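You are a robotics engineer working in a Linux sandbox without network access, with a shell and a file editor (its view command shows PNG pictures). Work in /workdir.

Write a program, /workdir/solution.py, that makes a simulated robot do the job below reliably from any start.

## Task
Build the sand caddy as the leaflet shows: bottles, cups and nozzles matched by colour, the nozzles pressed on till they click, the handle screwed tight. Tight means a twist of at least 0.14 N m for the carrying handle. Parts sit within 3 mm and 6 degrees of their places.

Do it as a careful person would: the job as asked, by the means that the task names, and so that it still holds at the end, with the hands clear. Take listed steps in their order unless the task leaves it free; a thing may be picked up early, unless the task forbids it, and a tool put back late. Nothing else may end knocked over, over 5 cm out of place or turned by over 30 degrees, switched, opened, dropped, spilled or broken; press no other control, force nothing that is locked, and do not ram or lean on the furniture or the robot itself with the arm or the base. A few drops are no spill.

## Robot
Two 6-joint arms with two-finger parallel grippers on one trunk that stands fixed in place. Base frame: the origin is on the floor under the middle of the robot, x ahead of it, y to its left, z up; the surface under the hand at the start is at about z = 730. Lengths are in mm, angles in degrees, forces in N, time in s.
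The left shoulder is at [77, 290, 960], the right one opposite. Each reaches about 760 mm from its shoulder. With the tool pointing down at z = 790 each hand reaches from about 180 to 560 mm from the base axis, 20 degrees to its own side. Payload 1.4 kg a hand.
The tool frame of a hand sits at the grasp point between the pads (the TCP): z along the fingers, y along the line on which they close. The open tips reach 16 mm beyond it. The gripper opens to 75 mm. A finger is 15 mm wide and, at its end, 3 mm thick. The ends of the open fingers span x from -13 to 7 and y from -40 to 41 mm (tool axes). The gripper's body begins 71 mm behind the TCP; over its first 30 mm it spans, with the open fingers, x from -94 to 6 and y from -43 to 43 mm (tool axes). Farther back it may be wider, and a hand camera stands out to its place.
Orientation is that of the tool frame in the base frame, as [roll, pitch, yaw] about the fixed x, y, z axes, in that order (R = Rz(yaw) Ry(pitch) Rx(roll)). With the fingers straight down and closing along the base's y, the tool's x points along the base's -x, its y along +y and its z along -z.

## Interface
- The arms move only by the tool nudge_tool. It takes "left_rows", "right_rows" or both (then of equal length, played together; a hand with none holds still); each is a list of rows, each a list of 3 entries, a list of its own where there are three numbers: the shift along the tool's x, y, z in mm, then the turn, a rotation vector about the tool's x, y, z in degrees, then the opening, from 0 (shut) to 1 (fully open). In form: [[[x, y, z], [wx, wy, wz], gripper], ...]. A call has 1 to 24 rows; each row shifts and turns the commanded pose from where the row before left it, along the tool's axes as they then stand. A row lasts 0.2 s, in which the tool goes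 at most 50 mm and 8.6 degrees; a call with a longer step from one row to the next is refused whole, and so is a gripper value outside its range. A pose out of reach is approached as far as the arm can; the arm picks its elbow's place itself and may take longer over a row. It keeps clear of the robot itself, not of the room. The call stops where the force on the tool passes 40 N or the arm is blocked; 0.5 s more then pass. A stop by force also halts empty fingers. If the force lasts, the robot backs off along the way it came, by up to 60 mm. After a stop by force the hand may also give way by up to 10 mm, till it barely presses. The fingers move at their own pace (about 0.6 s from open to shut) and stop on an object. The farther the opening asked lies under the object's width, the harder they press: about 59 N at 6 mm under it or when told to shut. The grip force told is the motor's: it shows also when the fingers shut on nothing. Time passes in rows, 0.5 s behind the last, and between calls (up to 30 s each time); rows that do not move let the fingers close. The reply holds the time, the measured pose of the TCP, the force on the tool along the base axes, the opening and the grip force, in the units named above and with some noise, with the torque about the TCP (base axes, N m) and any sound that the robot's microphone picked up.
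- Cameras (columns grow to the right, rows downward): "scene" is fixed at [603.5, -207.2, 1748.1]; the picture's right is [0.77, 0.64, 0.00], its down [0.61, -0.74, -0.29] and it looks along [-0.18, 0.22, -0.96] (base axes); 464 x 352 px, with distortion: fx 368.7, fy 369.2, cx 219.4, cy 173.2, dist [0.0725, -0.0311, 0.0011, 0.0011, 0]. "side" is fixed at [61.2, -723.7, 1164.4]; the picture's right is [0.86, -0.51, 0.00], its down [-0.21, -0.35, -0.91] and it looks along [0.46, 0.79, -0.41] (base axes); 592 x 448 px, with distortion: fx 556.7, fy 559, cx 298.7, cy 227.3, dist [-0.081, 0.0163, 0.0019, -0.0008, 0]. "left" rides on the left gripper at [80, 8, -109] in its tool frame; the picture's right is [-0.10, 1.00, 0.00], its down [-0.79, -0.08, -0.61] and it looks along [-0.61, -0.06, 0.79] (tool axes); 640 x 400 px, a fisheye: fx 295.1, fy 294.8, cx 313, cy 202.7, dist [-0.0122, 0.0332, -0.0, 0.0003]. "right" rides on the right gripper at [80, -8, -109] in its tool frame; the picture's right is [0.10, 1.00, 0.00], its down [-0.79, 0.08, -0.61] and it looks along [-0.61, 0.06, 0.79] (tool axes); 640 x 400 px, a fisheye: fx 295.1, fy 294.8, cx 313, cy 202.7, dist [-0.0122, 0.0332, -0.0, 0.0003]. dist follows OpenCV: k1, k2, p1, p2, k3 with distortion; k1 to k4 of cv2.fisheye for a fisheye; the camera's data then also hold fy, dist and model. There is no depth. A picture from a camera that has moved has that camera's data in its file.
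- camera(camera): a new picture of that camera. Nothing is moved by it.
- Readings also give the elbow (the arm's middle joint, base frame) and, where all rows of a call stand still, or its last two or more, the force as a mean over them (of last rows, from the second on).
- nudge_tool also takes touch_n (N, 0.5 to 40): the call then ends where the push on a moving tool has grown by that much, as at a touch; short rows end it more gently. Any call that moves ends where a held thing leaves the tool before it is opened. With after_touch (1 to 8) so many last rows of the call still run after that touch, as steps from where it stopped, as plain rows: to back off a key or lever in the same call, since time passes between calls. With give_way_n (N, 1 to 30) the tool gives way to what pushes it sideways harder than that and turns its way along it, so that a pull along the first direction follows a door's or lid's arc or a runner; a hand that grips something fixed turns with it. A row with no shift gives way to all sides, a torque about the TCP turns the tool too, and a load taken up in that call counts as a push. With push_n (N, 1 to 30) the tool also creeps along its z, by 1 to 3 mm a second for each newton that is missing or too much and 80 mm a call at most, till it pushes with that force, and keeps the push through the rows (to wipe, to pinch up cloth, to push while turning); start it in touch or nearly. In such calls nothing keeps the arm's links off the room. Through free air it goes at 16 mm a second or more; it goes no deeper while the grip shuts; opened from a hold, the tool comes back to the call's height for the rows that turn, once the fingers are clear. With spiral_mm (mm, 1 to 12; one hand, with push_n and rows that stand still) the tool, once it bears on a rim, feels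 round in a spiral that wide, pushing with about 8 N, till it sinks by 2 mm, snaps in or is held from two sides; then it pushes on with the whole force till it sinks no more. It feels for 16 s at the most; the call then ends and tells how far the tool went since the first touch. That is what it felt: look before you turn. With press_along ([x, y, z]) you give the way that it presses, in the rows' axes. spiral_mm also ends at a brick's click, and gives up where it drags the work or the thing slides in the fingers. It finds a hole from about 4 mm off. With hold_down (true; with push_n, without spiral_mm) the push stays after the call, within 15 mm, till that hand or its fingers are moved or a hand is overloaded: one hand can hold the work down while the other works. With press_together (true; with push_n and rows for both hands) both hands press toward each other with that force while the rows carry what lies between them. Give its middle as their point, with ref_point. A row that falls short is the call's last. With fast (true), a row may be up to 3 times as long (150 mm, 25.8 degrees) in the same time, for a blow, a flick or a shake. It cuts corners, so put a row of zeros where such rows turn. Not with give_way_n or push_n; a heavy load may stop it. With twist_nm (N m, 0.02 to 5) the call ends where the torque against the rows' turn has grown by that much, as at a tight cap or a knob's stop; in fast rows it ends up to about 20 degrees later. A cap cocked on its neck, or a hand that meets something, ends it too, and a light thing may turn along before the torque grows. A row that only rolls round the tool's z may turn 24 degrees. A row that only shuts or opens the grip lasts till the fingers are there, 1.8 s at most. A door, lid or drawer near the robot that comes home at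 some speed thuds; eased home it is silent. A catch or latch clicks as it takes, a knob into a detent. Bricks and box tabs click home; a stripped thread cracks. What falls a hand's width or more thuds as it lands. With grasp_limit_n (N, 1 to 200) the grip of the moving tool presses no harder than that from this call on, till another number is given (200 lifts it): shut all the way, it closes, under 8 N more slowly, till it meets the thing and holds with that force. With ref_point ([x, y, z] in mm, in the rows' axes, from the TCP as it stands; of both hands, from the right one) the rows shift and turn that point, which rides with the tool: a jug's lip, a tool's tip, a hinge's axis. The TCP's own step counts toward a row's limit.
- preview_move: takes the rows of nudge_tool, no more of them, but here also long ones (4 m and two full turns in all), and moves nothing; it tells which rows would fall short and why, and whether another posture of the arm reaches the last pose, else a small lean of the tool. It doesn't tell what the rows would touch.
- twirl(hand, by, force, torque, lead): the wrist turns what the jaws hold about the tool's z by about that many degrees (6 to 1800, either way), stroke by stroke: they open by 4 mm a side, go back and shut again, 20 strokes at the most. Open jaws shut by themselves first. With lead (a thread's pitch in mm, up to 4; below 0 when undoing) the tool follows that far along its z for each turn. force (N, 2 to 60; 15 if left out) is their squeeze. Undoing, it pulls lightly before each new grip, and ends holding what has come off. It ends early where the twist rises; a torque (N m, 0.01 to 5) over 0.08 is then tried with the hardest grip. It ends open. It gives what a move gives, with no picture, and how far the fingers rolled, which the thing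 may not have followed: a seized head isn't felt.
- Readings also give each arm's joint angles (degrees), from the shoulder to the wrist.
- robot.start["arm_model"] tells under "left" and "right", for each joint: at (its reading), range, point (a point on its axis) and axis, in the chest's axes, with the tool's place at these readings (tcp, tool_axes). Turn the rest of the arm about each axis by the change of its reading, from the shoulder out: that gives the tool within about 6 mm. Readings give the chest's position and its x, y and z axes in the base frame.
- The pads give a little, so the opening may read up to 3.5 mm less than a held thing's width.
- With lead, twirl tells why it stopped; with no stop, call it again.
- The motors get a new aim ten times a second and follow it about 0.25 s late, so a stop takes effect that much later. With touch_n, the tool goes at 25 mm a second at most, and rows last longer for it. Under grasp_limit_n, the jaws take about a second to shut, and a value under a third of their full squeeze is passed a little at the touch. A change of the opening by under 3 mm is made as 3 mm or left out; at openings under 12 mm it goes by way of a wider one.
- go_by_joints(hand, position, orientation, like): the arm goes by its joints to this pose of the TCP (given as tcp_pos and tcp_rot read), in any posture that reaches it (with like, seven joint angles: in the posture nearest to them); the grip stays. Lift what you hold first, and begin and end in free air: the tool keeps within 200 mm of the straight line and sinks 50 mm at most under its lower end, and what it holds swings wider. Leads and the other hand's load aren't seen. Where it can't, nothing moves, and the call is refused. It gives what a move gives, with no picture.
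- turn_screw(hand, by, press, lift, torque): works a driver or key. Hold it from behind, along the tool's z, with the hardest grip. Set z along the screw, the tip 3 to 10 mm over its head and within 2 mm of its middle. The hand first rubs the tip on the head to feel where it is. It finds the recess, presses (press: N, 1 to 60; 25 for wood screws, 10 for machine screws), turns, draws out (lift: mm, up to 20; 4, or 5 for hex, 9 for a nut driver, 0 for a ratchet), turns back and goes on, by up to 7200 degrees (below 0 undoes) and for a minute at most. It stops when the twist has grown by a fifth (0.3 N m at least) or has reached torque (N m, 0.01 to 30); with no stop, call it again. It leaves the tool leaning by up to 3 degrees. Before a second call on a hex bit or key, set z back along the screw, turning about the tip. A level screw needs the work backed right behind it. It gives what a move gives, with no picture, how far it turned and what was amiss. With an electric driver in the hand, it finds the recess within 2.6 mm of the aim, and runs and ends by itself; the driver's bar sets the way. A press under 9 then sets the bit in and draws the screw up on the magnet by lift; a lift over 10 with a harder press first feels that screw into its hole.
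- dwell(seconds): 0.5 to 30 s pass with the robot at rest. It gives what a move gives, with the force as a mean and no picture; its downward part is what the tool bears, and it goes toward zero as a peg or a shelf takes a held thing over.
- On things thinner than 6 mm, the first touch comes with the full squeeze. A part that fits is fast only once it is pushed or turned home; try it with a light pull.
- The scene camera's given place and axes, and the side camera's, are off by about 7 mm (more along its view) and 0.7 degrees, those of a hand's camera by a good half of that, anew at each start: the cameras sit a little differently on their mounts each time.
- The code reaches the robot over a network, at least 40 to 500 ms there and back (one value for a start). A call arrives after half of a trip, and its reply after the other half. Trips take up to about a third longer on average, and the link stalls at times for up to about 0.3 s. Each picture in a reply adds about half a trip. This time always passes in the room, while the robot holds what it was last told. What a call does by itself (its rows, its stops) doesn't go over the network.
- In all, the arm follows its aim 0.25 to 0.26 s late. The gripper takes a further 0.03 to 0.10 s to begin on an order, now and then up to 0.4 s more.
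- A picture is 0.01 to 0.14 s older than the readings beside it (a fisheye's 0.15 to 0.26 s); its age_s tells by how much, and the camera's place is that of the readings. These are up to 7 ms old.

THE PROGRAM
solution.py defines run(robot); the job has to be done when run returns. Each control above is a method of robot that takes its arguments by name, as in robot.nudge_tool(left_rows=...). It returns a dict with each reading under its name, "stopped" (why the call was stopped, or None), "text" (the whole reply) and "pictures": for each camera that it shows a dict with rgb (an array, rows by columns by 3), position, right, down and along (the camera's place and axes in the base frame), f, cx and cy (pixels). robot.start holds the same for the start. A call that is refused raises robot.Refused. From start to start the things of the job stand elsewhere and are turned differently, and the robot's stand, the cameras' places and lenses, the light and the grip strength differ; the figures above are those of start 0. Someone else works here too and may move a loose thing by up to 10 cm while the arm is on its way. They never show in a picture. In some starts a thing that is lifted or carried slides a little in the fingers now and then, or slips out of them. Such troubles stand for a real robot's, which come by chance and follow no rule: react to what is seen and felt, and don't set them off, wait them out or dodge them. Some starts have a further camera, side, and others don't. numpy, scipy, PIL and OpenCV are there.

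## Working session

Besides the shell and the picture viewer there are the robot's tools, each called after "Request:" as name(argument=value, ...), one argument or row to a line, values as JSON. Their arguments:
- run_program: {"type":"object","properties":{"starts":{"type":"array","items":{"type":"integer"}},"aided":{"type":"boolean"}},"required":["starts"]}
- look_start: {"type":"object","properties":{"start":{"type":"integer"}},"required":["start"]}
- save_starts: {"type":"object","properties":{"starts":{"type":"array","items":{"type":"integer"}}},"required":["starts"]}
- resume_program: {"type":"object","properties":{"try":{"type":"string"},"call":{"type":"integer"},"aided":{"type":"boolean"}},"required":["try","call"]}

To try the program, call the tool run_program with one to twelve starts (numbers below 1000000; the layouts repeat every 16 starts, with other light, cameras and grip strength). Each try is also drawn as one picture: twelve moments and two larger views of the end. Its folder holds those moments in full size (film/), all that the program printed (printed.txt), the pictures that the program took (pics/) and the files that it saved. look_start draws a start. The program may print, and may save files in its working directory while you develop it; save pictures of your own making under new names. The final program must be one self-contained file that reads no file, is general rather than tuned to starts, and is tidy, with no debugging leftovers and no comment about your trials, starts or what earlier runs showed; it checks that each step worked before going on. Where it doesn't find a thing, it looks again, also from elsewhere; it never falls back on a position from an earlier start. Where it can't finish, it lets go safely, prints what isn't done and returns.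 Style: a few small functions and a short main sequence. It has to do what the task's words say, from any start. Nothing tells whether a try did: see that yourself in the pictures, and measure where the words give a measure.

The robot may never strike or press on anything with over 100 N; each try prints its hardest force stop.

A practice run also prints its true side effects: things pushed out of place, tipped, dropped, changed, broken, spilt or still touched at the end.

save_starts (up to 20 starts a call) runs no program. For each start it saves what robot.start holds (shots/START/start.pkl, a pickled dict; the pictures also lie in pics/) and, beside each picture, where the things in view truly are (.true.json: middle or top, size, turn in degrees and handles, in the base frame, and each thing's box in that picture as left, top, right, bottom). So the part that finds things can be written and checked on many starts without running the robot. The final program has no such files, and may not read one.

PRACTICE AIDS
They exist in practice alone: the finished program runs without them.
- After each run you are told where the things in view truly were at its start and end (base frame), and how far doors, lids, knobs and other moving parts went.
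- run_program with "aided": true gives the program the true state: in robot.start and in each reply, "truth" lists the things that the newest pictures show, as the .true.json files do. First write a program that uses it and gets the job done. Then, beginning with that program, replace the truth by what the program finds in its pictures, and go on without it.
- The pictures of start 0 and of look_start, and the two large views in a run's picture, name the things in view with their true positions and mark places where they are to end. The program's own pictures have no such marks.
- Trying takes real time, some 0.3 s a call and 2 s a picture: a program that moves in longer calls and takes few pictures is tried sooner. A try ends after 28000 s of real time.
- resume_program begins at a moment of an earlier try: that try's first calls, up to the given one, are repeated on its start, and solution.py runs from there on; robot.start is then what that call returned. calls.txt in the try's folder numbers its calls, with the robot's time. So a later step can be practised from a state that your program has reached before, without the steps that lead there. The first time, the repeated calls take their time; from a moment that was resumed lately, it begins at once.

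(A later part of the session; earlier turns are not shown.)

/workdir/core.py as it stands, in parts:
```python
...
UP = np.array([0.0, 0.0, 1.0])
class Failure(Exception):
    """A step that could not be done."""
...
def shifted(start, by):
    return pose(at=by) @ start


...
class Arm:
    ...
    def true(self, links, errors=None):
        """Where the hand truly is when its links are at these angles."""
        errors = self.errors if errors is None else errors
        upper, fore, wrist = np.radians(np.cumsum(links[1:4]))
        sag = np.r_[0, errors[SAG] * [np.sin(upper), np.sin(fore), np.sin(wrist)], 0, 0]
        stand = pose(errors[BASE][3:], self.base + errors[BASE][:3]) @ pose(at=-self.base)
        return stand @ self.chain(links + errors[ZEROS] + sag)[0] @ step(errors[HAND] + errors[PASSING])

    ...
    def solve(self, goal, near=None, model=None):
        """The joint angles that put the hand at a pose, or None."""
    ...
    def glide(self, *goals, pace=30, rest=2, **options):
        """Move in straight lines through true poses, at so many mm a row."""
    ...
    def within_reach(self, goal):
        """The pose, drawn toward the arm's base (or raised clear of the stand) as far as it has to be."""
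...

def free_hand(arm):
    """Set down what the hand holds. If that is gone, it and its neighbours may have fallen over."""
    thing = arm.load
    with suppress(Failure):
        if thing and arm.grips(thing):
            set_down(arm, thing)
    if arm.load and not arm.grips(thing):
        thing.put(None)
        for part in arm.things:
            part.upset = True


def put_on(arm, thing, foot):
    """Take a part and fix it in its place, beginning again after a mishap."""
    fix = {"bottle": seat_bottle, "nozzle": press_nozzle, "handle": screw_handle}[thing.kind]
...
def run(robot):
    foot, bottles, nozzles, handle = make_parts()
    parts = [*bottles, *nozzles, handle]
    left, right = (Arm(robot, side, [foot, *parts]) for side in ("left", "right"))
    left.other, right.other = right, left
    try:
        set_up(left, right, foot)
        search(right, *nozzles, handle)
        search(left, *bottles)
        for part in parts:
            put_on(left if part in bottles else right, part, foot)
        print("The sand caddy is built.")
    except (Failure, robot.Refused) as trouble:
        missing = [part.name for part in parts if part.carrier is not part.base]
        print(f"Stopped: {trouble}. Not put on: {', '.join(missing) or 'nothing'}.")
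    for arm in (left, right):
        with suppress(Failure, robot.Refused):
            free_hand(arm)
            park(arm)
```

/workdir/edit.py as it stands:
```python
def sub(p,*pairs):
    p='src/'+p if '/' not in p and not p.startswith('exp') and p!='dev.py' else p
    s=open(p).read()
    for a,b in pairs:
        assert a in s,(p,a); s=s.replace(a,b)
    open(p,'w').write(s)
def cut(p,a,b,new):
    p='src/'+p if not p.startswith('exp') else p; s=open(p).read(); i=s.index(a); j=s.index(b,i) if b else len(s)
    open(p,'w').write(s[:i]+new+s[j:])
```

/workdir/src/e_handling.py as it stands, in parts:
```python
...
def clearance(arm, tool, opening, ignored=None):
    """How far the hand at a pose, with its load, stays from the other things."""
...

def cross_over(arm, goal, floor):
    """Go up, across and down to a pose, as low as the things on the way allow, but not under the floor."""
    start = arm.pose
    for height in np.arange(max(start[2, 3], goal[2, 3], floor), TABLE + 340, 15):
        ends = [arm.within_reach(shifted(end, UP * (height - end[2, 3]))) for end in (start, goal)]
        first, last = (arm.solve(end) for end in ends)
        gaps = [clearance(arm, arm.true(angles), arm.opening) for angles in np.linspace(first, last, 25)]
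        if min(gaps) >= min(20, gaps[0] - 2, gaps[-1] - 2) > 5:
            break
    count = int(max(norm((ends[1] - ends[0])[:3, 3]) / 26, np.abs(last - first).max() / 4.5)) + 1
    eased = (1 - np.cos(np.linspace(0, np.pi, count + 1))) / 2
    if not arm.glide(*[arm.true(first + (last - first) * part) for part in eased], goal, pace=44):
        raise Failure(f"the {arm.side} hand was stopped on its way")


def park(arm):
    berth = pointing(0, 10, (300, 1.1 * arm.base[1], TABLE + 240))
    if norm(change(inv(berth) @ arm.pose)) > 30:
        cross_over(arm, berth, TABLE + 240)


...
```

```bash
cd /workdir && python3 - <<'E'
from edit import *
cut('e_handling.py','def cross_over','def park','''def cross_over(arm, goal, floor):
    """Go up, across and down to a pose, as low as the things on the way allow, but not under the floor."""
    start, first = arm.pose, None
    with suppress(Failure):
        for height in max(start[2, 3], goal[2, 3], floor) + np.arange(0, 260, 15):
            first, last = (arm.solve(arm.within_reach(shifted(end, UP * (height - end[2, 3])))) for end in (start, goal))
            gaps = [clearance(arm, arm.true(angles), arm.opening) for angles in np.linspace(first, last, 25)]
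            if min(gaps) >= min(20, gaps[0] - 2, gaps[-1] - 2) > 5:
                break
    if first is None:
        first, last = arm.links, arm.solve(goal)
    count = int(max(norm((arm.true(last) - arm.true(first))[:3, 3]) / 26, np.abs(last - first).max() / 4.5)) + 1
    eased = (1 - np.cos(np.linspace(0, np.pi, count + 1))) / 2
    if not arm.glide(*[arm.true(first + (last - first) * part) for part in eased], goal, pace=44):
        raise Failure(f"the {arm.side} hand was stopped on its way")


''')
sub('e_handling.py',('first, last = arm.links, arm.solve(goal)','first, last = arm.links, arm.solve(arm.within_reach(goal))'))
sub('f_task.py',('''    """Set down what the hand holds. If that is gone, it and its neighbours may have fallen over."""
''','''    """Set down what the hand holds, and park it. If that is gone, it and its neighbours may have fallen over."""
'''),
('''            part.upset = True

''','''            part.upset = True
    with suppress(Failure):
        park(arm)

'''),
('''            free_hand(arm)
            park(arm)''','''            free_hand(arm)'''),
('with suppress(Failure, robot.Refused):','with suppress(robot.Refused):'))
E
python3 build.py; echo "import sys; sys.path.insert(0,'/workdir'); from chaos import run" > solution.py; python3 -c "import solution"; sed -n '/^def free_hand/,$p' core.py
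```

```text
def free_hand(arm):
    """Set down what the hand holds, and park it. If that is gone, it and its neighbours may have fallen over."""
    thing = arm.load
    with suppress(Failure):
        if thing and arm.grips(thing):
            set_down(arm, thing)
    if arm.load and not arm.grips(thing):
        thing.put(None)
        for part in arm.things:
            part.upset = True
    with suppress(Failure):
        park(arm)


def put_on(arm, thing, foot):
    """Take a part and fix it in its place, beginning again after a mishap."""
    fix = {"bottle": seat_bottle, "nozzle": press_nozzle, "handle": screw_handle}[thing.kind]
    for _ in range(6):
        try:
            return fix(thing.carrier or take(arm, thing), thing, foot)
        except (Failure, arm.robot.Refused) as trouble:
            if thing.carrier is thing.base:
                raise
            print(f"Trying again: {trouble}")
            free_hand(thing.carrier or arm)
    raise Failure(f"the {thing.name} could not be put on")


def run(robot):
    foot, bottles, nozzles, handle = make_parts()
    parts = [*bottles, *nozzles, handle]
    left, right = (Arm(robot, side, [foot, *parts]) for side in ("left", "right"))
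    left.other, right.other = right, left
    try:
        set_up(left, right, foot)
        search(right, *nozzles, handle)
        search(left, *bottles)
        for part in parts:
            put_on(left if part in bottles else right, part, foot)
        print("The sand caddy is built.")
    except (Failure, robot.Refused) as trouble:
        missing = [part.name for part in parts if part.carrier is not part.base]
        print(f"Stopped: {trouble}. Not put on: {', '.join(missing) or 'nothing'}.")
    for arm in (left, right):
        with suppress(robot.Refused):
            free_hand(arm)
```

Request:
run_program(
  starts=[4,7,10,11,2,14],
  aided=true,
)

```text
start 4: the program ran to its end; ended at 1078 s after 715 calls; force stops 0; side effects: none; picture: runs/032_start4/film.png
truly, at the start (base frame, mm): caddy foot middle [492.0, 107.0, 747.0], turned -105.0 degrees; red sand bottle middle [542.0, 311.0, 772.0], turned -142.0 degrees; yellow sand bottle middle [550.0, 499.0, 772.0], turned -67.0 degrees; green sand bottle middle [548.0, 405.0, 772.0], turned -92.0 degrees; blue sand bottle middle [449.0, 445.0, 772.0], turned 112.0 degrees; purple sand bottle middle [460.0, 362.0, 772.0], turned -67.0 degrees; red nozzle middle [554.0, -173.0, 749.0], turned -91.0 degrees; yellow nozzle middle [467.0, -258.0, 749.0], turned -91.0 degrees; green nozzle middle [471.0, -88.0, 749.0], turned -91.0 degrees; blue nozzle middle [470.0, -172.0, 749.0], turned -91.0 degrees; purple nozzle middle [554.0, -88.0, 749.0], turned -91.0 degrees; carrying handle middle [553.0, -268.0, 812.0], turned -91.0 degrees; nozzle tray middle [514.0, -177.0, 738.0], turned -91.0 degrees; bottle tray middle [506.0, 406.0, 737.0], turned -92.0 degrees
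truly, at the end (base frame, mm): caddy foot middle [325.0, 62.0, 747.0], turned -101.0 degrees; red sand bottle middle [270.0, 74.0, 782.0], turned 125.0 degrees; yellow sand bottle middle [297.0, 14.0, 782.0], turned -159.0 degrees; green sand bottle middle [362.0, 21.0, 782.0], turned -167.0 degrees; blue sand bottle middle [375.0, 85.0, 782.0], turned -87.0 degrees; purple sand bottle middle [318.0, 118.0, 782.0], turned -108.0 degrees; red nozzle middle [270.0, 74.0, 828.0], turned -83.0 degrees; yellow nozzle middle [297.0, 14.0, 827.0], turned -43.0 degrees; green nozzle middle [362.0, 21.0, 827.0], turned -71.0 degrees; blue nozzle middle [375.0, 85.0, 827.0], turned -56.0 degrees; purple nozzle middle [318.0, 118.0, 827.0], turned -55.0 degrees; carrying handle middle [325.0, 62.0, 829.0], turned -39.0 degrees; bottle tray middle [506.0, 406.0, 737.0], turned -92.0 degrees; nozzle tray middle [514.0, -177.0, 738.0], turned -91.0 degrees
Trying again: the blue bottle has slipped out of the fingers
Trying again: the red bottle has slipped out of the fingers
Trying again: the red bottle has slipped out of the fingers
Trying again: the red bottle has slipped out of the fingers
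The sand caddy is built.

start 7: the program ran to its end; ended at 850 s after 613 calls; force stops 0; side effects: none; picture: runs/032_start7/film.png
truly, at the start (base frame, mm): caddy foot middle [453.0, -96.0, 747.0], turned 148.0 degrees; red sand bottle middle [503.0, 127.0, 772.0], turned -140.0 degrees; yellow sand bottle middle [503.0, 315.0, 772.0], turned -65.0 degrees; green sand bottle middle [505.0, 221.0, 772.0], turned -90.0 degrees; blue sand bottle middle [278.0, 258.0, 768.0], turned 77.0 degrees; purple sand bottle middle [419.0, 175.0, 772.0], turned -65.0 degrees; red nozzle middle [486.0, -372.0, 749.0], turned -94.0 degrees; yellow nozzle middle [394.0, -453.0, 749.0], turned -94.0 degrees; green nozzle middle [408.0, -284.0, 749.0], turned -94.0 degrees; blue nozzle middle [403.0, -367.0, 749.0], turned -94.0 degrees; purple nozzle middle [490.0, -288.0, 749.0], turned -94.0 degrees; carrying handle middle [480.0, -467.0, 812.0], turned -94.0 degrees; bottle tray middle [463.0, 221.0, 737.0], turned -90.0 degrees; nozzle tray middle [446.0, -375.0, 738.0], turned -94.0 degrees; caddy leaflet middle [690.0, -44.0, 863.0], turned -91.0 degrees
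truly, at the end (base frame, mm): caddy foot middle [315.0, -7.0, 747.0], turned 154.0 degrees; red sand bottle middle [339.0, 43.0, 782.0], turned -40.0 degrees; yellow sand bottle middle [274.0, 32.0, 782.0], turned -158.0 degrees; green sand bottle middle [264.0, -34.0, 782.0], turned -178.0 degrees; blue sand bottle middle [323.0, -62.0, 782.0], turned 97.0 degrees; purple sand bottle middle [370.0, -15.0, 782.0], turned -91.0 degrees; red nozzle middle [339.0, 43.0, 827.0], turned -93.0 degrees; yellow nozzle middle [274.0, 32.0, 827.0], turned -13.0 degrees; green nozzle middle [264.0, -34.0, 827.0], turned -44.0 degrees; blue nozzle middle [323.0, -62.0, 827.0], turned -21.0 degrees; purple nozzle middle [370.0, -15.0, 827.0], turned -53.0 degrees; carrying handle middle [315.0, -7.0, 829.0], turned -25.0 degrees; nozzle tray middle [446.0, -375.0, 738.0], turned -94.0 degrees; bottle tray middle [463.0, 221.0, 737.0], turned -90.0 degrees
Trying again: the red bottle has slipped out of the fingers
The sand caddy is built.

start 10: the program ran to its end; ended at 957 s after 680 calls; force stops 0; side effects: none; picture: runs/032_start10/film.png
truly, at the start (base frame, mm): caddy foot middle [482.0, 63.0, 747.0], turned -88.0 degrees; red sand bottle middle [502.0, 217.0, 772.0], turned -141.0 degrees; yellow sand bottle middle [505.0, 404.0, 772.0], turned -66.0 degrees; green sand bottle middle [505.0, 310.0, 772.0], turned -91.0 degrees; blue sand bottle middle [223.0, 341.0, 768.0], turned 93.0 degrees; purple sand bottle middle [418.0, 266.0, 772.0], turned -66.0 degrees; red nozzle middle [500.0, -277.0, 749.0], turned -94.0 degrees; yellow nozzle middle [408.0, -358.0, 749.0], turned -94.0 degrees; green nozzle middle [420.0, -188.0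, 749.0], turned -94.0 degrees; blue nozzle middle [416.0, -272.0, 749.0], turned -94.0 degrees; purple nozzle middle [503.0, -192.0, 749.0], turned -94.0 degrees; carrying handle middle [494.0, -371.0, 812.0], turned -94.0 degrees; nozzle tray middle [460.0, -279.0, 738.0], turned -94.0 degrees; bottle tray middle [463.0, 311.0, 737.0], turned -91.0 degrees; batik mat middle [681.0, -292.0, 754.0], its own corners [[761.0, -251.0, 731.0], [679.0, -390.0, 733.0], [738.0, -340.0, 754.0], [622.0, -224.0, 731.0]], 22% lying open; caddy leaflet middle [730.0, 31.0, 863.0], turned -91.0 degrees
truly, at the end (base frame, mm): caddy foot middle [320.0, 33.0, 747.0], turned -84.0 degrees; red sand bottle middle [264.0, 28.0, 782.0], turned 165.0 degrees; yellow sand bottle middle [307.0, -23.0, 782.0], turned -130.0 degrees; green sand bottle middle [367.0, 4.0, 782.0], turned -136.0 degrees; blue sand bottle middle [362.0, 69.0, 782.0], turned 25.0 degrees; purple sand bottle middle [297.0, 84.0, 782.0], turned -108.0 degrees; red nozzle middle [264.0, 28.0, 827.0], turned -78.0 degrees; yellow nozzle middle [307.0, -23.0, 827.0], turned -35.0 degrees; green nozzle middle [367.0, 4.0, 827.0], turned -66.0 degrees; blue nozzle middle [362.0, 69.0, 827.0], turned -67.0 degrees; purple nozzle middle [297.0, 84.0, 827.0], turned -47.0 degrees; carrying handle middle [320.0, 33.0, 829.0], turned -32.0 degrees; nozzle tray middle [460.0, -279.0, 738.0], turned -94.0 degrees; bottle tray middle [463.0, 311.0, 737.0], turned -91.0 degrees; batik mat middle [681.0, -292.0, 754.0], its own corners [[761.0, -251.0, 731.0], [679.0, -390.0, 733.0], [738.0, -340.0, 754.0], [622.0, -224.0, 731.0]], 22% lying open
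Trying again: the blue bottle has slipped out of the fingers
Trying again: the red bottle has slipped out of the fingers
Trying again: the red bottle has slipped out of the fingers
Trying again: the purple nozzle has slipped out of the fingers
The sand caddy is built.

start 11: the program ran to its end; ended at 1187 s after 676 calls; force stops 0; side effects: caddy handle was dropped, not set down; caddy bottle yellow was dropped, not set down; picture: runs/032_start11/film.png
truly, at the start (base frame, mm): caddy foot middle [492.0, 79.0, 747.0], turned 44.0 degrees; red sand bottle middle [548.0, 270.0, 772.0], turned -136.0 degrees; yellow sand bottle middle [535.0, 458.0, 772.0], turned -61.0 degrees; green sand bottle middle [543.0, 364.0, 772.0], turned -86.0 degrees; blue sand bottle middle [353.0, 439.0, 768.0], turned 173.0 degrees; purple sand bottle middle [461.0, 312.0, 772.0], turned -61.0 degrees; red nozzle middle [554.0, -197.0, 749.0], turned -87.0 degrees; yellow nozzle middle [473.0, -288.0, 749.0], turned -87.0 degrees; green nozzle middle [464.0, -118.0, 749.0], turned -87.0 degrees; blue nozzle middle [470.0, -202.0, 749.0], turned -87.0 degrees; purple nozzle middle [547.0, -112.0, 749.0], turned -87.0 degrees; carrying handle middle [559.0, -292.0, 812.0], turned -87.0 degrees; bottle tray middle [501.0, 361.0, 737.0], turned -86.0 degrees; nozzle tray middle [514.0, -204.0, 738.0], turned -87.0 degrees
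truly, at the end (base frame, mm): caddy foot middle [322.0, 41.0, 747.0], turned 42.0 degrees; red sand bottle middle [360.0, 1.0, 782.0], turned -138.0 degrees; yellow sand bottle middle [373.0, 64.0, 782.0], turned -53.0 degrees; green sand bottle middle [316.0, 97.0, 782.0], turned -152.0 degrees; blue sand bottle middle [267.0, 52.0, 782.0], turned 97.0 degrees; purple sand bottle middle [294.0, -7.0, 782.0], turned -116.0 degrees; red nozzle middle [360.0, 1.0, 828.0], turned -92.0 degrees; yellow nozzle middle [373.0, 64.0, 827.0], turned -38.0 degrees; green nozzle middle [316.0, 97.0, 827.0], turned -53.0 degrees; blue nozzle middle [267.0, 52.0, 827.0], turned -40.0 degrees; purple nozzle middle [294.0, -7.0, 827.0], turned -90.0 degrees; carrying handle middle [323.0, 41.0, 829.0], turned 160.0 degrees; bottle tray middle [501.0, 361.0, 737.0], turned -86.0 degrees; nozzle tray middle [514.0, -204.0, 738.0], turned -87.0 degrees
Trying again: the yellow bottle has slipped out of the fingers
Trying again: the handle has slipped out of the fingers
Trying again: the handle has slipped out of the fingers
The sand caddy is built.

start 2: the program ran to its end; ended at 836 s after 578 calls; force stops 0; side effects: none; picture: runs/032_start2/film.png
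truly, at the start (base frame, mm): caddy foot middle [474.0, 110.0, 747.0], turned -103.0 degrees; red sand bottle middle [499.0, 322.0, 772.0], turned -139.0 degrees; yellow sand bottle middle [495.0, 510.0, 772.0], turned -64.0 degrees; green sand bottle middle [499.0, 416.0, 772.0], turned -89.0 degrees; blue sand bottle middle [438.0, 436.0, 772.0], turned -85.0 degrees; purple sand bottle middle [414.0, 369.0, 772.0], turned -64.0 degrees; red nozzle middle [501.0, -143.0, 749.0], turned -91.0 degrees; yellow nozzle middle [414.0, -229.0, 749.0], turned -91.0 degrees; green nozzle middle [417.0, -59.0, 749.0], turned -91.0 degrees; blue nozzle middle [417.0, -143.0, 749.0], turned -91.0 degrees; purple nozzle middle [500.0, -58.0, 749.0], turned -91.0 degrees; carrying handle middle [500.0, -238.0, 812.0], turned -91.0 degrees; nozzle tray middle [461.0, -148.0, 738.0], turned -91.0 degrees; bottle tray middle [457.0, 416.0, 737.0], turned -89.0 degrees; caddy leaflet middle [711.0, 130.0, 863.0], turned -91.0 degrees; batik mat middle [681.0, -192.0, 754.0], its own corners [[761.0, -151.0, 731.0], [679.0, -290.0, 733.0], [738.0, -240.0, 754.0], [622.0, -124.0, 731.0]], 22% lying open
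truly, at the end (base frame, mm): caddy foot middle [317.0, 65.0, 747.0], turned -103.0 degrees; red sand bottle middle [263.0, 79.0, 782.0], turned 130.0 degrees; yellow sand bottle middle [288.0, 19.0, 782.0], turned -162.0 degrees; green sand bottle middle [353.0, 23.0, 782.0], turned -167.0 degrees; blue sand bottle middle [368.0, 86.0, 782.0], turned -120.0 degrees; purple sand bottle middle [312.0, 121.0, 782.0], turned -110.0 degrees; red nozzle middle [263.0, 79.0, 827.0], turned -68.0 degrees; yellow nozzle middle [288.0, 19.0, 827.0], turned -48.0 degrees; green nozzle middle [353.0, 23.0, 827.0], turned -35.0 degrees; blue nozzle middle [368.0, 86.0, 827.0], turned -62.0 degrees; purple nozzle middle [312.0, 121.0, 828.0], turned -5.0 degrees; carrying handle middle [317.0, 65.0, 829.0], turned -44.0 degrees; bottle tray middle [457.0, 416.0, 737.0], turned -89.0 degrees; nozzle tray middle [461.0, -148.0, 738.0], turned -91.0 degrees
Trying again: the purple bottle has slipped out of the fingers
Trying again: the purple nozzle has slipped out of the fingers
The sand caddy is built.

start 14: the program ran to its end; ended at 1461 s after 925 calls; force stops 0; side effects: none; picture: runs/032_start14/film.png
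truly, at the start (base frame, mm): caddy foot middle [449.0, -41.0, 747.0], turned 151.0 degrees; red sand bottle middle [503.0, 157.0, 772.0], turned -140.0 degrees; yellow sand bottle middle [505.0, 345.0, 772.0], turned -65.0 degrees; green sand bottle middle [506.0, 251.0, 772.0], turned -90.0 degrees; blue sand bottle middle [227.0, 301.0, 768.0], turned -118.0 degrees; purple sand bottle middle [420.0, 206.0, 772.0], turned -65.0 degrees; red nozzle middle [489.0, -320.0, 749.0], turned -88.0 degrees; yellow nozzle middle [406.0, -410.0, 749.0], turned -88.0 degrees; green nozzle middle [401.0, -240.0, 749.0], turned -88.0 degrees; blue nozzle middle [405.0, -324.0, 749.0], turned -88.0 degrees; purple nozzle middle [483.0, -235.0, 749.0], turned -88.0 degrees; carrying handle middle [492.0, -415.0, 812.0], turned -88.0 degrees; nozzle tray middle [449.0, -327.0, 738.0], turned -88.0 degrees; bottle tray middle [464.0, 252.0, 737.0], turned -90.0 degrees; batik mat middle [680.0, -342.0, 754.0], its own corners [[761.0, -301.0, 731.0], [679.0, -440.0, 733.0], [738.0, -390.0, 754.0], [622.0, -274.0, 731.0]], 22% lying open; caddy leaflet middle [695.0, -20.0, 863.0], turned -88.0 degrees
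truly, at the end (base frame, mm): caddy foot middle [314.0, -28.0, 747.0], turned 150.0 degrees; red sand bottle middle [341.0, 21.0, 782.0], turned -48.0 degrees; yellow sand bottle middle [276.0, 15.0, 782.0], turned -34.0 degrees; green sand bottle middle [263.0, -51.0, 782.0], turned -143.0 degrees; blue sand bottle middle [320.0, -83.0, 782.0], turned -159.0 degrees; purple sand bottle middle [368.0, -39.0, 782.0], turned 14.0 degrees; red nozzle middle [341.0, 21.0, 828.0], turned -35.0 degrees; yellow nozzle middle [276.0, 15.0, 828.0], turned -14.0 degrees; green nozzle middle [263.0, -51.0, 827.0], turned -46.0 degrees; blue nozzle middle [320.0, -83.0, 827.0], turned -23.0 degrees; purple nozzle middle [368.0, -39.0, 827.0], turned -56.0 degrees; carrying handle middle [314.0, -28.0, 829.0], turned -25.0 degrees; nozzle tray middle [449.0, -327.0, 738.0], turned -88.0 degrees; bottle tray middle [464.0, 256.0, 737.0], turned -91.0 degrees; batik mat middle [680.0, -342.0, 754.0], its own corners [[761.0, -301.0, 731.0], [679.0, -440.0, 733.0], [738.0, -390.0, 754.0], [622.0, -274.0, 731.0]], 22% lying open
Trying again: the purple bottle has slipped out of the fingers
Trying again: the blue bottle has slipped out of the fingers
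Trying again: the yellow bottle has slipped out of the fingers
Trying again: the yellow bottle has slipped out of the fingers
Trying again: the red bottle has slipped out of the fingers
Trying again: the red bottle has slipped out of the fingers
Trying again: the red bottle has slipped out of the fingers
Trying again: the red bottle doesn't slide down
Trying again: the red nozzle could not be brought to its place
The sand caddy is built.
```

```bash
cd /workdir && cp -r src src_v3 && grep -h "CHAOS\|PRINT\|SET_DOWN\|set_down ->\|pick_up ->\|!!" runs/032_start11/dev.txt | grep -v "snap\|click\|pick_up -> True.*, [01]) true" | cut -c1-230; echo ======; grep -v "  fit \|glide call" runs/032_start14/dev.txt | sed -n '/before_red_bottle/,/PLACED red bottle/p' | tail -42 | cut -c1-230
```

```text
   !! 198 nudge_tool None ['heard: thud']
CHAOS dropped yellow bottle call 198 from [532.32 462.22 750.95]
PRINT Trying again: the yellow bottle has slipped out of the fingers
   pick_up -> True call 212 est (array([442.18, 170.48, 771.04]), 88) true ([446.0, 168.0, 769.0], -54.0, 90, [747.0, 792.0]) tool 35 4
SET_DOWN yellow bottle call 212 left est (array([442.18, 170.48, 771.04]), 88) true ([446.0, 168.0, 769.0], -54.0, 90, [747.0, 792.0])
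   set_down -> None call 217 est (array([260., 250., 747.]), 90) true ([249.0, 251.0, 747.0], -22.0, 90, [723.0, 770.0]) tool 66 6
   pick_up -> False call 221 est (array([246.62, 256.06, 747.97]), 89) true ([249.0, 251.0, 747.0], -22.0, 90, [723.0, 770.0]) tool 66 28
   pick_up -> True call 230 est (array([246.87, 256.  , 773.43]), 89) true ([249.0, 250.0, 772.0], -21.0, 90, [748.0, 796.0]) tool 66 8
SET_DOWN yellow bottle call 230 left est (array([246.87, 256.  , 773.43]), 89) true ([249.0, 250.0, 772.0], -21.0, 90, [748.0, 796.0])
   set_down -> None call 235 est (array([260., 250., 747.]), 90) true ([257.0, 245.0, 747.0], -21.0, 90, [723.0, 770.0]) tool 66 9
   pick_up -> True call 243 est (array([256.16, 251.56, 772.62]), 90) true ([258.0, 245.0, 772.0], -22.0, 90, [748.0, 795.0]) tool 66 28
SET_DOWN yellow bottle call 243 left est (array([256.16, 251.56, 772.62]), 90) true ([258.0, 245.0, 772.0], -22.0, 90, [748.0, 795.0])
   set_down -> None call 249 est (array([260.43, 188.95, 768.5 ]), 0) true ([270.0, 189.0, 768.0], -66.0, 0, [730.0, 807.0]) tool 52 48
   pick_up -> False call 322 est (array([ 505.57, -168.51,  750.54]), 0) true ([510.0, -172.0, 749.0], -86.0, 0, [734.0, 765.0]) tool 21 13
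   !! 503 nudge_tool None ['heard: thud']
CHAOS dropped handle call 503 from [ 558.65 -288.9   761.84]
PRINT Trying again: the handle has slipped out of the fingers
   pick_up -> False call 513 est (array([434.95, -83.61, 749.71]), 90) true ([440.0, -93.0, 751.0], 19.0, 90, [732.0, 771.0]) tool 103 44
   pick_up -> True call 521 est (array([432.47, -84.68, 771.66]), 90) true ([437.0, -94.0, 771.0], 20.0, 90, [752.0, 791.0]) tool 107 44
SET_DOWN handle call 521 right est (array([432.47, -84.68, 771.66]), 90) true ([437.0, -94.0, 771.0], 20.0, 90, [752.0, 791.0])
   !! 523 nudge_tool None ['heard: thud']
CHAOS dropped handle call 523 from [410.04  -9.46 772.02]
PRINT Trying again: the handle has slipped out of the fingers
   pick_up -> False call 539 est None true ([319.0, -121.0, 744.0], 156.0, 87, [718.0, 771.0]) tool 72 44
   pick_up -> True call 552 est (array([ 311.77, -127.52,  771.49]), 87) true ([318.0, -121.0, 768.0], 156.0, 87, [742.0, 795.0]) tool 71 44
SET_DOWN handle call 552 right est (array([ 311.77, -127.52,  771.49]), 87) true ([318.0, -121.0, 768.0], 156.0, 87, [742.0, 795.0])
   set_down -> None call 558 est (array([ 258.96, -257.22,  808.5 ]), 0) true ([264.0, -252.0, 809.0], 122.0, 3, [729.0, 889.0]) tool 95 44
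   pick_up -> False call 562 est (array([ 261.14, -243.61,  808.79]), 0) true ([263.0, -248.0, 808.0], 122.0, 0, [730.0, 887.0]) tool 12 12
PRINT The sand caddy is built.
======
   push [-0.  -0.  -2.5] call 494 now at [ 0.31  0.12 18.42] F [-1.8  1.5 -0.4] T [-0.01  0.02  0.01] open 32.2
   push [-0. -0. -5.] call 494 now at [ 0.31  0.12 18.42] F [-1.8  1.5 -0.4] T [-0.01  0.02  0.01] open 32.2
LOWER red bottle call 495 aim [-1.3  0.  17.4] at [-3.4   0.53 14.93] sunk 1.75 lean 0.4 F [-0.3 -0.2  4.8]
PRINT Trying again: the red bottle doesn't slide down
SET_DOWN red bottle call 497 left est (array([342.62,  30.69, 808.24]), 1) true ([343.0, 21.0, 809.0], -97.0, 4, [769.0, 849.0])
   !! 499 nudge_tool stopped in row 20 (left hand): the held thing left the tool; the commanded pose is now the measured one ['stopped in row 20 (left hand): the held thing left the tool; the commanded pose is now the measured one
   best of 15 (lean 0) 121 call 504 red bottle:0.72 moved [ 1.77 -9.18 -0.46] pass [ 0.    0.02 -0.02] 0.1s
PICK_UP red bottle call 504 left est (array([299.79, 178.72, 771.04]), 0) true ([295.0, 165.0, 768.0], -30.0, 0, [730.0, 807.0])
   best of 15 (lean 0) 123 call 508 red bottle:0.78 moved [ 0.59 -2.69 -0.07] pass [ 0.06  0.13 -0.06] 0.1s
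GRIP red bottle call 508 left est (array([300.38, 176.03, 770.97]), 0) true ([295.0, 165.0, 768.0], -30.0, 0, [730.0, 807.0])
   grip -> True call 512 est (array([300.54, 176.35, 770.97]), 0) true ([296.0, 165.0, 769.0], -30.0, 0, [730.0, 807.0]) tool -27 12
   pick_up -> True call 513 est (array([300.4 , 176.1 , 796.42]), 0) true ([296.0, 165.0, 794.0], -30.0, 0, [755.0, 832.0]) tool -27 12
   best of 7 (lean 162) 126 call 520 red bottle:0.71 foot:0.88 moved [-1.68 -0.03  0.54  0.1  -5.83 -0.21  0.35  0.08] pass [-0.05 -0.01 -0.13] 0.2s
   push [-0.  -0.  -2.5] call 526 now at [ 7.38  2.65 20.4 ] F [-1.  -0.1  3. ] T [ 0.07  0.02 -0.03] open 32.4
   push [-0. -0. -5.] call 526 now at [ 7.38  2.65 20.4 ] F [-1.  -0.1  3. ] T [ 0.07  0.02 -0.03] open 32.4
LOWER red bottle call 527 aim [ 0.   5.  17.4] at [ 2.87  6.55 19.59] sunk -3.24 lean 0.7 F [0.2 1.  7. ]
   push [-0.  -0.  -2.5] call 533 now at [ 1.88 -2.7  21.07] F [-0.3  1.6  0.3] T [ 0.04  0.01 -0.01] open 32.4
   push [-0. -0. -5.] call 533 now at [ 1.88 -2.7  21.07] F [-0.3  1.6  0.3] T [ 0.04  0.01 -0.01] open 32.4
LOWER red bottle call 534 aim [ 0.   0.  17.4] at [-0.72 -0.23 15.63] sunk 1.06 lean 0.1 F [-2.5  0.   4.7]
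   push [-0.  -0.  -2.5] call 537 now at [ 3.17 -3.86 19.86] F [ 1.1 -0.6 -0.1] T [ 0.03  0.02 -0.06] open 32.4
   push [-0. -0. -5.] call 537 now at [ 3.17 -3.86 19.86] F [ 1.1 -0.6 -0.1] T [ 0.03  0.02 -0.06] open 32.4
LOWER red bottle call 538 aim [ 0.   0.  17.4] at [-1.49 -0.23 15.65] sunk 1.17 lean 0.1 F [-1.1 -0.3  3.9]
   push [-0.  -0.  -2.5] call 540 now at [ 2.5  -2.25 17.95] F [0.4 0.  0.4] T [0.02 0.05 0.02] open 32.4
   push [-0. -0. -5.] call 540 now at [ 2.5  -2.25 17.95] F [0.4 0.  0.4] T [0.02 0.05 0.02] open 32.4
LOWER red bottle call 541 aim [ 1.3  0.  17.4] at [ 1.4   0.23 15.64] sunk 0.78 lean 0.1 F [ 0.3 -1.   6.5]
   push [-0.  -0.  -2.5] call 547 now at [ 1.79 -1.47 20.98] F [ 0.8 -0.7 -0.4] T [ 0.04  0.05 -0.03] open 32.4
   push [-0. -0. -5.] call 547 now at [ 1.79 -1.47 20.98] F [ 0.8 -0.7 -0.4] T [ 0.04  0.05 -0.03] open 32.4
LOWER red bottle call 548 aim [-1.3 -0.  17.4] at [-1.93  0.46 15.35] sunk 1.30 lean 0.2 F [-1.  -0.5  5. ]
   push [-0.  -0.  -2.5] call 552 now at [ 3.35 -1.72 19.05] F [-1.3  0.4 -0.9] T [-0.04 -0.02  0.01] open 32.4
   push [-0. -0. -5.] call 552 now at [ 3.35 -1.72 19.05] F [-1.3  0.4 -0.9] T [-0.04 -0.02  0.01] open 32.4
LOWER red bottle call 553 aim [-0.   1.3 17.4] at [-0.55  1.53 16.16] sunk 0.72 lean 0.0 F [ 0.5 -0.3  3.5]
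   push [-0.  -0.  -2.5] call 557 now at [ 0.66 -4.14 19.53] F [ 2.5 -1.  -0.9] T [ 0.01  0.06 -0.02] open 32.4
   push [-0. -0. -5.] call 557 now at [ 0.66 -4.14 19.53] F [ 2.5 -1.  -0.9] T [ 0.01  0.06 -0.02] open 32.4
LOWER red bottle call 558 aim [ 0.  -1.3 17.4] at [-1.45 -2.83 15.81] sunk 1.09 lean 0.1 F [-0.4  0.7  3.3]
   best of 7 (lean 168) 128 call 563 red bottle:0.86 foot:0.90 moved [ 2.75  0.34  2.15  0.1  -5.94  0.72 -0.69  0.04] pass [ 0.1  -0.    0.07] 0.1s
   push [-0.  -0.  -2.5] call 571 now at [ 3.42  4.37 18.94] F [-0.6  0.9  0.5] T [-0.01 -0.01  0.01] open 32.4
   push [-0. -0. -5.] call 571 now at [ 3.42  4.37 18.94] F [-0.6  0.9  0.5] T [-0.01 -0.01  0.01] open 32.4
LOWER red bottle call 572 aim [-0.   5.  17.4] at [-0.93  5.54 18.43] sunk -1.93 lean 0.2 F [-0.3  0.   6. ]
   push [-0.  -0.  -2.5] call 578 now at [-0.31 -0.57 19.44] F [-0.2  0.6 -0.4] T [-0.01 -0.01  0.02] open 32.4
   push [-0. -0. -5.] call 578 now at [-0.31 -0.57 19.44] F [-0.2  0.6 -0.4] T [-0.01 -0.01  0.02] open 32.4
LOWER red bottle call 579 aim [ 0.   0.  17.4] at [-1.09 -0.45  8.89] sunk 8.56 lean 0.3 F [ 0.4 -0.3 -0.3]
PLACED red bottle call 584 t 939.8 ([341.0, 21.0, 782.0], -48.0, 0, [744.0, 821.0]) base ([314.0, -28.0, 747.0], 150.0, 0, [730.0, 764.0])
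```

```bash
cd /workdir && sed -n '/before_red_nozzle/,/PLACED red nozzle/p' runs/032_start14/dev.txt | grep -v "glide call" | cut -c1-200 | head -40; for s in 4 7 10 11 2 14; do echo == $s; grep SWING runs/032_start$s/dev.txt | tail -4 | cut -c1-150; done
```

```text
SAVED before_red_nozzle call 736 t 1140.1
PICK_UP red nozzle call 736 right est (array([ 474.63, -322.53,  747.88]), 0) true ([489.0, -320.0, 749.0], -88.0, 0, [734.0, 765.0])
   fit 155 call 740 red nozzle:1.00 moved [-0.44  0.4   0.02] pass [-0.   -0.04  0.01] 0.1s
   fit 156 call 740 handle:0.90 moved [-3.75  1.28  0.26] pass [-0.08 -0.2   0.17] 0.1s
GRIP red nozzle call 740 right est (array([ 474.19, -322.12,  747.89]), 0) true ([489.0, -320.0, 749.0], -88.0, 0, [734.0, 765.0])
   grip -> True call 746 est (array([ 474.65, -322.74,  747.89]), 0) true ([488.0, -320.0, 750.0], -88.0, 0, [734.0, 766.0]) tool 37 3
   pick_up -> True call 747 est (array([ 473.23, -322.71,  771.27]), 0) true ([487.0, -320.0, 773.0], -88.0, 1, [757.0, 789.0]) tool 37 3
   fit 157 call 751 red nozzle:1.00 red bottle:0.64 foot:0.63 moved [ 0.56  0.16  0.49  0.27  0.66 -0.35  0.38 -0.11 -1.11  0.18] pass [-0.07  0.07 -0.03] 0.1s
   fit 158 call 754 red nozzle:0.98 red bottle:0.64 foot:0.54 moved [-0.12  0.01  0.18  0.12 -0.17 -0.02  0.06  0.1  -0.22 -0.11] pass [-0.01  0.02  0.03] 0.1s
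   fit 159 call 757 foot:0.82 moved [ 0.14 -2.66  3.44] pass [-0.    0.   -0.01] 0.1s
   fit 160 call 761 red nozzle:1.00 red bottle:0.67 foot:0.54 moved [-0.14  0.01  0.16  0.07 -0.22 -0.09  0.09  0.19  0.04  0.2 ] pass [0.01 0.01 0.03] 0.1s
   fit 161 call 764 foot:0.85 moved [-1.62 -4.9   1.33] pass [-0.01  0.   -0.01] 0.1s
   fit 162 call 768 red nozzle:0.98 red bottle:0.71 foot:0.59 moved [-0.09  0.02  0.08  0.01 -0.15 -0.06  0.02  0.12 -0.27 -0.  ] pass [-0.01  0.03  0.03] 0.1s
   fit 163 call 771 red nozzle:1.00 red bottle:0.67 foot:0.53 moved [-0.02 -0.02  0.06 -0.05  0.2  -0.02  0.03  0.24 -0.48  0.2 ] pass [-0.02  0.06 -0.  ] 0.1s
   fit 164 call 774 foot:0.84 moved [-1.61 -4.65  1.47] pass [-0.01  0.   -0.  ] 0.1s
PRINT Trying again: the red nozzle could not be brought to its place
SET_DOWN red nozzle call 774 right est (array([260.03, -81.09, 951.97]), 6) true ([262.0, -92.0, 954.0], -77.0, 6, [936.0, 971.0])
   set_down -> None call 780 est (array([ 255.29, -251.84,  745.5 ]), 0) true ([268.0, -262.0, 745.0], -31.0, 0, [730.0, 761.0]) tool 94 4
PICK_UP red nozzle call 782 right est (array([ 255.29, -251.84,  745.5 ]), 0) true ([268.0, -262.0, 745.0], -31.0, 0, [730.0, 761.0])
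   fit 165 call 786 red nozzle:1.00 moved [ 0.32 -1.79 -0.23] pass [-0.08  0.08 -0.13] 0.1s
GRIP red nozzle call 786 right est (array([ 255.6 , -253.63,  745.27]), 0) true ([268.0, -262.0, 745.0], -31.0, 0, [730.0, 761.0])
   grip -> True call 791 est (array([ 255.36, -253.45,  745.27]), 0) true ([268.0, -261.0, 746.0], -30.0, 0, [731.0, 762.0]) tool 54 12
   pick_up -> True call 792 est (array([ 255.51, -253.34,  770.54]), 0) true ([268.0, -261.0, 772.0], -30.0, 1, [756.0, 787.0]) tool 54 12
   fit 166 call 796 red nozzle:1.00 red bottle:0.82 foot:0.61 moved [ 2.05  0.16  0.32 -0.06 -0.11  0.09  0.05  0.51 -0.36 -0.07] pass [0.03 0.07 0.12] 0.1s
   fit 167 call 799 red nozzle:0.93 red bottle:0.67 foot:0.61 moved [-0.05  0.01 -0.01  0.04  0.17 -0.08 -0.07 -0.01 -0.5   0.06] pass [-0.03  0.04 -0.02] 0.1s
   push [-0.  -0.  -2.5] call 805 now at [-2.56  4.36  8.8 ] F [1.3 0.2 0.5] T [-0.03 -0.01  0.  ] open 23.8
   push [-0. -0. -5.] call 805 now at [-2.56  4.36  8.8 ] F [1.3 0.2 0.5] T [-0.03 -0.01  0.  ] open 23.8
LOWER red nozzle call 806 aim [-0.   5.   8.8] at [0.3  4.69 7.51] sunk 0.44 lean 0.4 F [-0.3  0.2  5.7]
   push [-0.  -0.  -2.5] call 810 now at [1.89 1.52 8.61] F [-0.7 -0.7  0.5] T [0.03 0.   0.03] open 23.8
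   push [-0. -0. -5.] call 810 now at [1.89 1.52 8.61] F [-0.7 -0.7  0.5] T [0.03 0.   0.03] open 23.8
LOWER red nozzle call 811 aim [0.  0.  8.8] at [ 1.97 -0.41  8.11] sunk -0.06 lean 0.6 F [ 0.8 -0.2  5. ]
   push [-0.  -0.  -2.5] call 815 now at [ 2.51  2.11 10.8 ] F [0.8 1.1 0. ] T [-0.01  0.05 -0.05] open 23.8
   push [-0. -0. -5.] call 815 now at [ 2.51  2.11 10.8 ] F [0.8 1.1 0. ] T [-0.01  0.05 -0.05] open 23.8
LOWER red nozzle call 816 aim [0.  0.  8.8] at [-0.64  0.36  6.6 ] sunk 1.80 lean 0.1 F [0.5 0.1 2.7]
   push [ -0.  -0. -10.] call 816 now at [-0.69 -0.25  6.6 ] F [0.5 0.1 2.7] T [-0.02  0.01 -0.03] open 23.8
   push [ -0.  -0. -16.] call 817 now at [-0.76 -0.37  4.21] F [0.7 0.4 8.8] T [ 0.01 -0.02  0.  ] open 23.8
   !! 818 nudge_tool None ['heard: snap']
   fit 168 call 823 red nozzle:0.97 foot:0.58 moved [-0.47  0.02  0.06  0.44 -0.03] pass [ 0.04 -0.03  0.07] 0.1s
PLACED red nozzle call 823 t 1270.9 ([341.0, 21.0, 828.0], -35.0, 0, [812.0, 843.0]) base ([341.0, 21.0, 782.0], -48.0, 0, [744.0, 821.0])
== 4
SWING 0 call 706 miss [ 0.48 -0.36  2.72] F [-1.6 -0.6  1. ] T [-0.1  -0.03  0.06] open 33.0 18.9
SWING -45 call 707 miss [ 0.07 -0.93  2.36] F [0.1 0.2 3.5] T [ 0.   -0.04  0.07] open 33.0 19.3
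SWING -90 call 708 miss [-0.18 -0.86  2.12] F [-0.2 -0.1  2.5] T [ 0.1  -0.01  0.27] open 33.0 18.6
SWING -98 call 709 miss [-0.51 -0.9   1.72] F [0.9 1.5 3.8] T [0.02 0.01 0.28] open 33.1 19.3
== 7
SWING 0 call 604 miss [-0.4  -0.16  1.44] F [-0.1  1.6  2.7] T [-0.09 -0.06  0.03] open 33.1 19.2
SWING -45 call 605 miss [-0.19 -0.43  1.46] F [-1.3  0.2  1.3] T [ 0.04 -0.06  0.02] open 33.1 19.6
SWING -90 call 606 miss [-0.47 -1.19  1.04] F [-0.8 -1.5  1.1] T [0.04 0.01 0.24] open 33.1 18.7
SWING -98 call 607 miss [-0.33 -1.39  0.93] F [ 0.3 -0.7  1.9] T [ 0.   -0.06  0.25] open 33.1 18.9
== 10
SWING -90 call 665 miss [-1.12  0.11  0.51] F [0.2 0.5 0.2] T [0.08 0.04 0.17] open 33.0 19.3
SWING 90 call 668 miss [-0.9   0.95 -3.26] F [0.5 0.9 0.4] T [ 0.01 -0.01  0.  ] open 51.9 0.0
SWING 45 call 673 miss [-1.6   1.9   3.04] F [ 0.  -0.1  0.5] T [-0.02  0.08  0.33] open 33.0 20.2
SWING 37 call 674 miss [-1.25  1.58  2.73] F [-0.2 -0.3  3. ] T [-0.03  0.1   0.33] open 33.0 20.8
== 11
SWING 90 call 663 miss [-2.01 -2.17 -4.48] F [ 0.6  0.1 -0.4] T [-0.01 -0.02  0.01] open 52.0 0.0
SWING 45 call 669 miss [-1.43  2.38  2.49] F [-1.  -0.4  1.4] T [-0.01  0.08  0.2 ] open 33.0 20.5
SWING 0 call 670 miss [0.32 0.8  1.37] F [-0.6 -1.3  1.8] T [-0.03  0.04  0.36] open 33.1 20.2
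SWING -8 call 671 miss [0.54 0.74 1.19] F [-0.1  0.8  2.2] T [0.02 0.08 0.13] open 33.1 20.0
== 2
SWING 0 call 569 miss [-0.69 -1.37  1.67] F [-3.  -4.5 -0.1] T [0.08 0.03 0.04] open 33.0 18.8
SWING -45 call 570 miss [-1.23 -1.5   1.79] F [-0.4  0.6  3.4] T [ 0.12 -0.01  0.05] open 33.0 19.5
SWING -90 call 571 miss [-1.45 -1.44  1.3 ] F [ 0.6 -0.3  1.7] T [ 0.22 -0.09  0.27] open 33.0 19.1
SWING -98 call 572 miss [-1.33 -1.93  1.3 ] F [0.7 1.2 2.3] T [0.11 0.01 0.35] open 33.0 19.5
== 14
SWING 0 call 916 miss [ 0.06 -0.24  2.09] F [0.9 1.  2. ] T [-0.1   0.06  0.08] open 33.1 20.1
SWING -45 call 917 miss [-0.4  -1.09  1.81] F [-1.1 -0.9  1.9] T [-0.06  0.06  0.05] open 33.1 20.0
SWING -90 call 918 miss [-0.92 -0.96  1.61] F [-0.6 -2.3  2.2] T [ 0.16 -0.03  0.24] open 33.1 20.3
SWING -98 call 919 miss [-1.04 -1.2   1.41] F [-0.3 -0.9  2.4] T [0.06 0.   0.26] open 33.0 19.4
```

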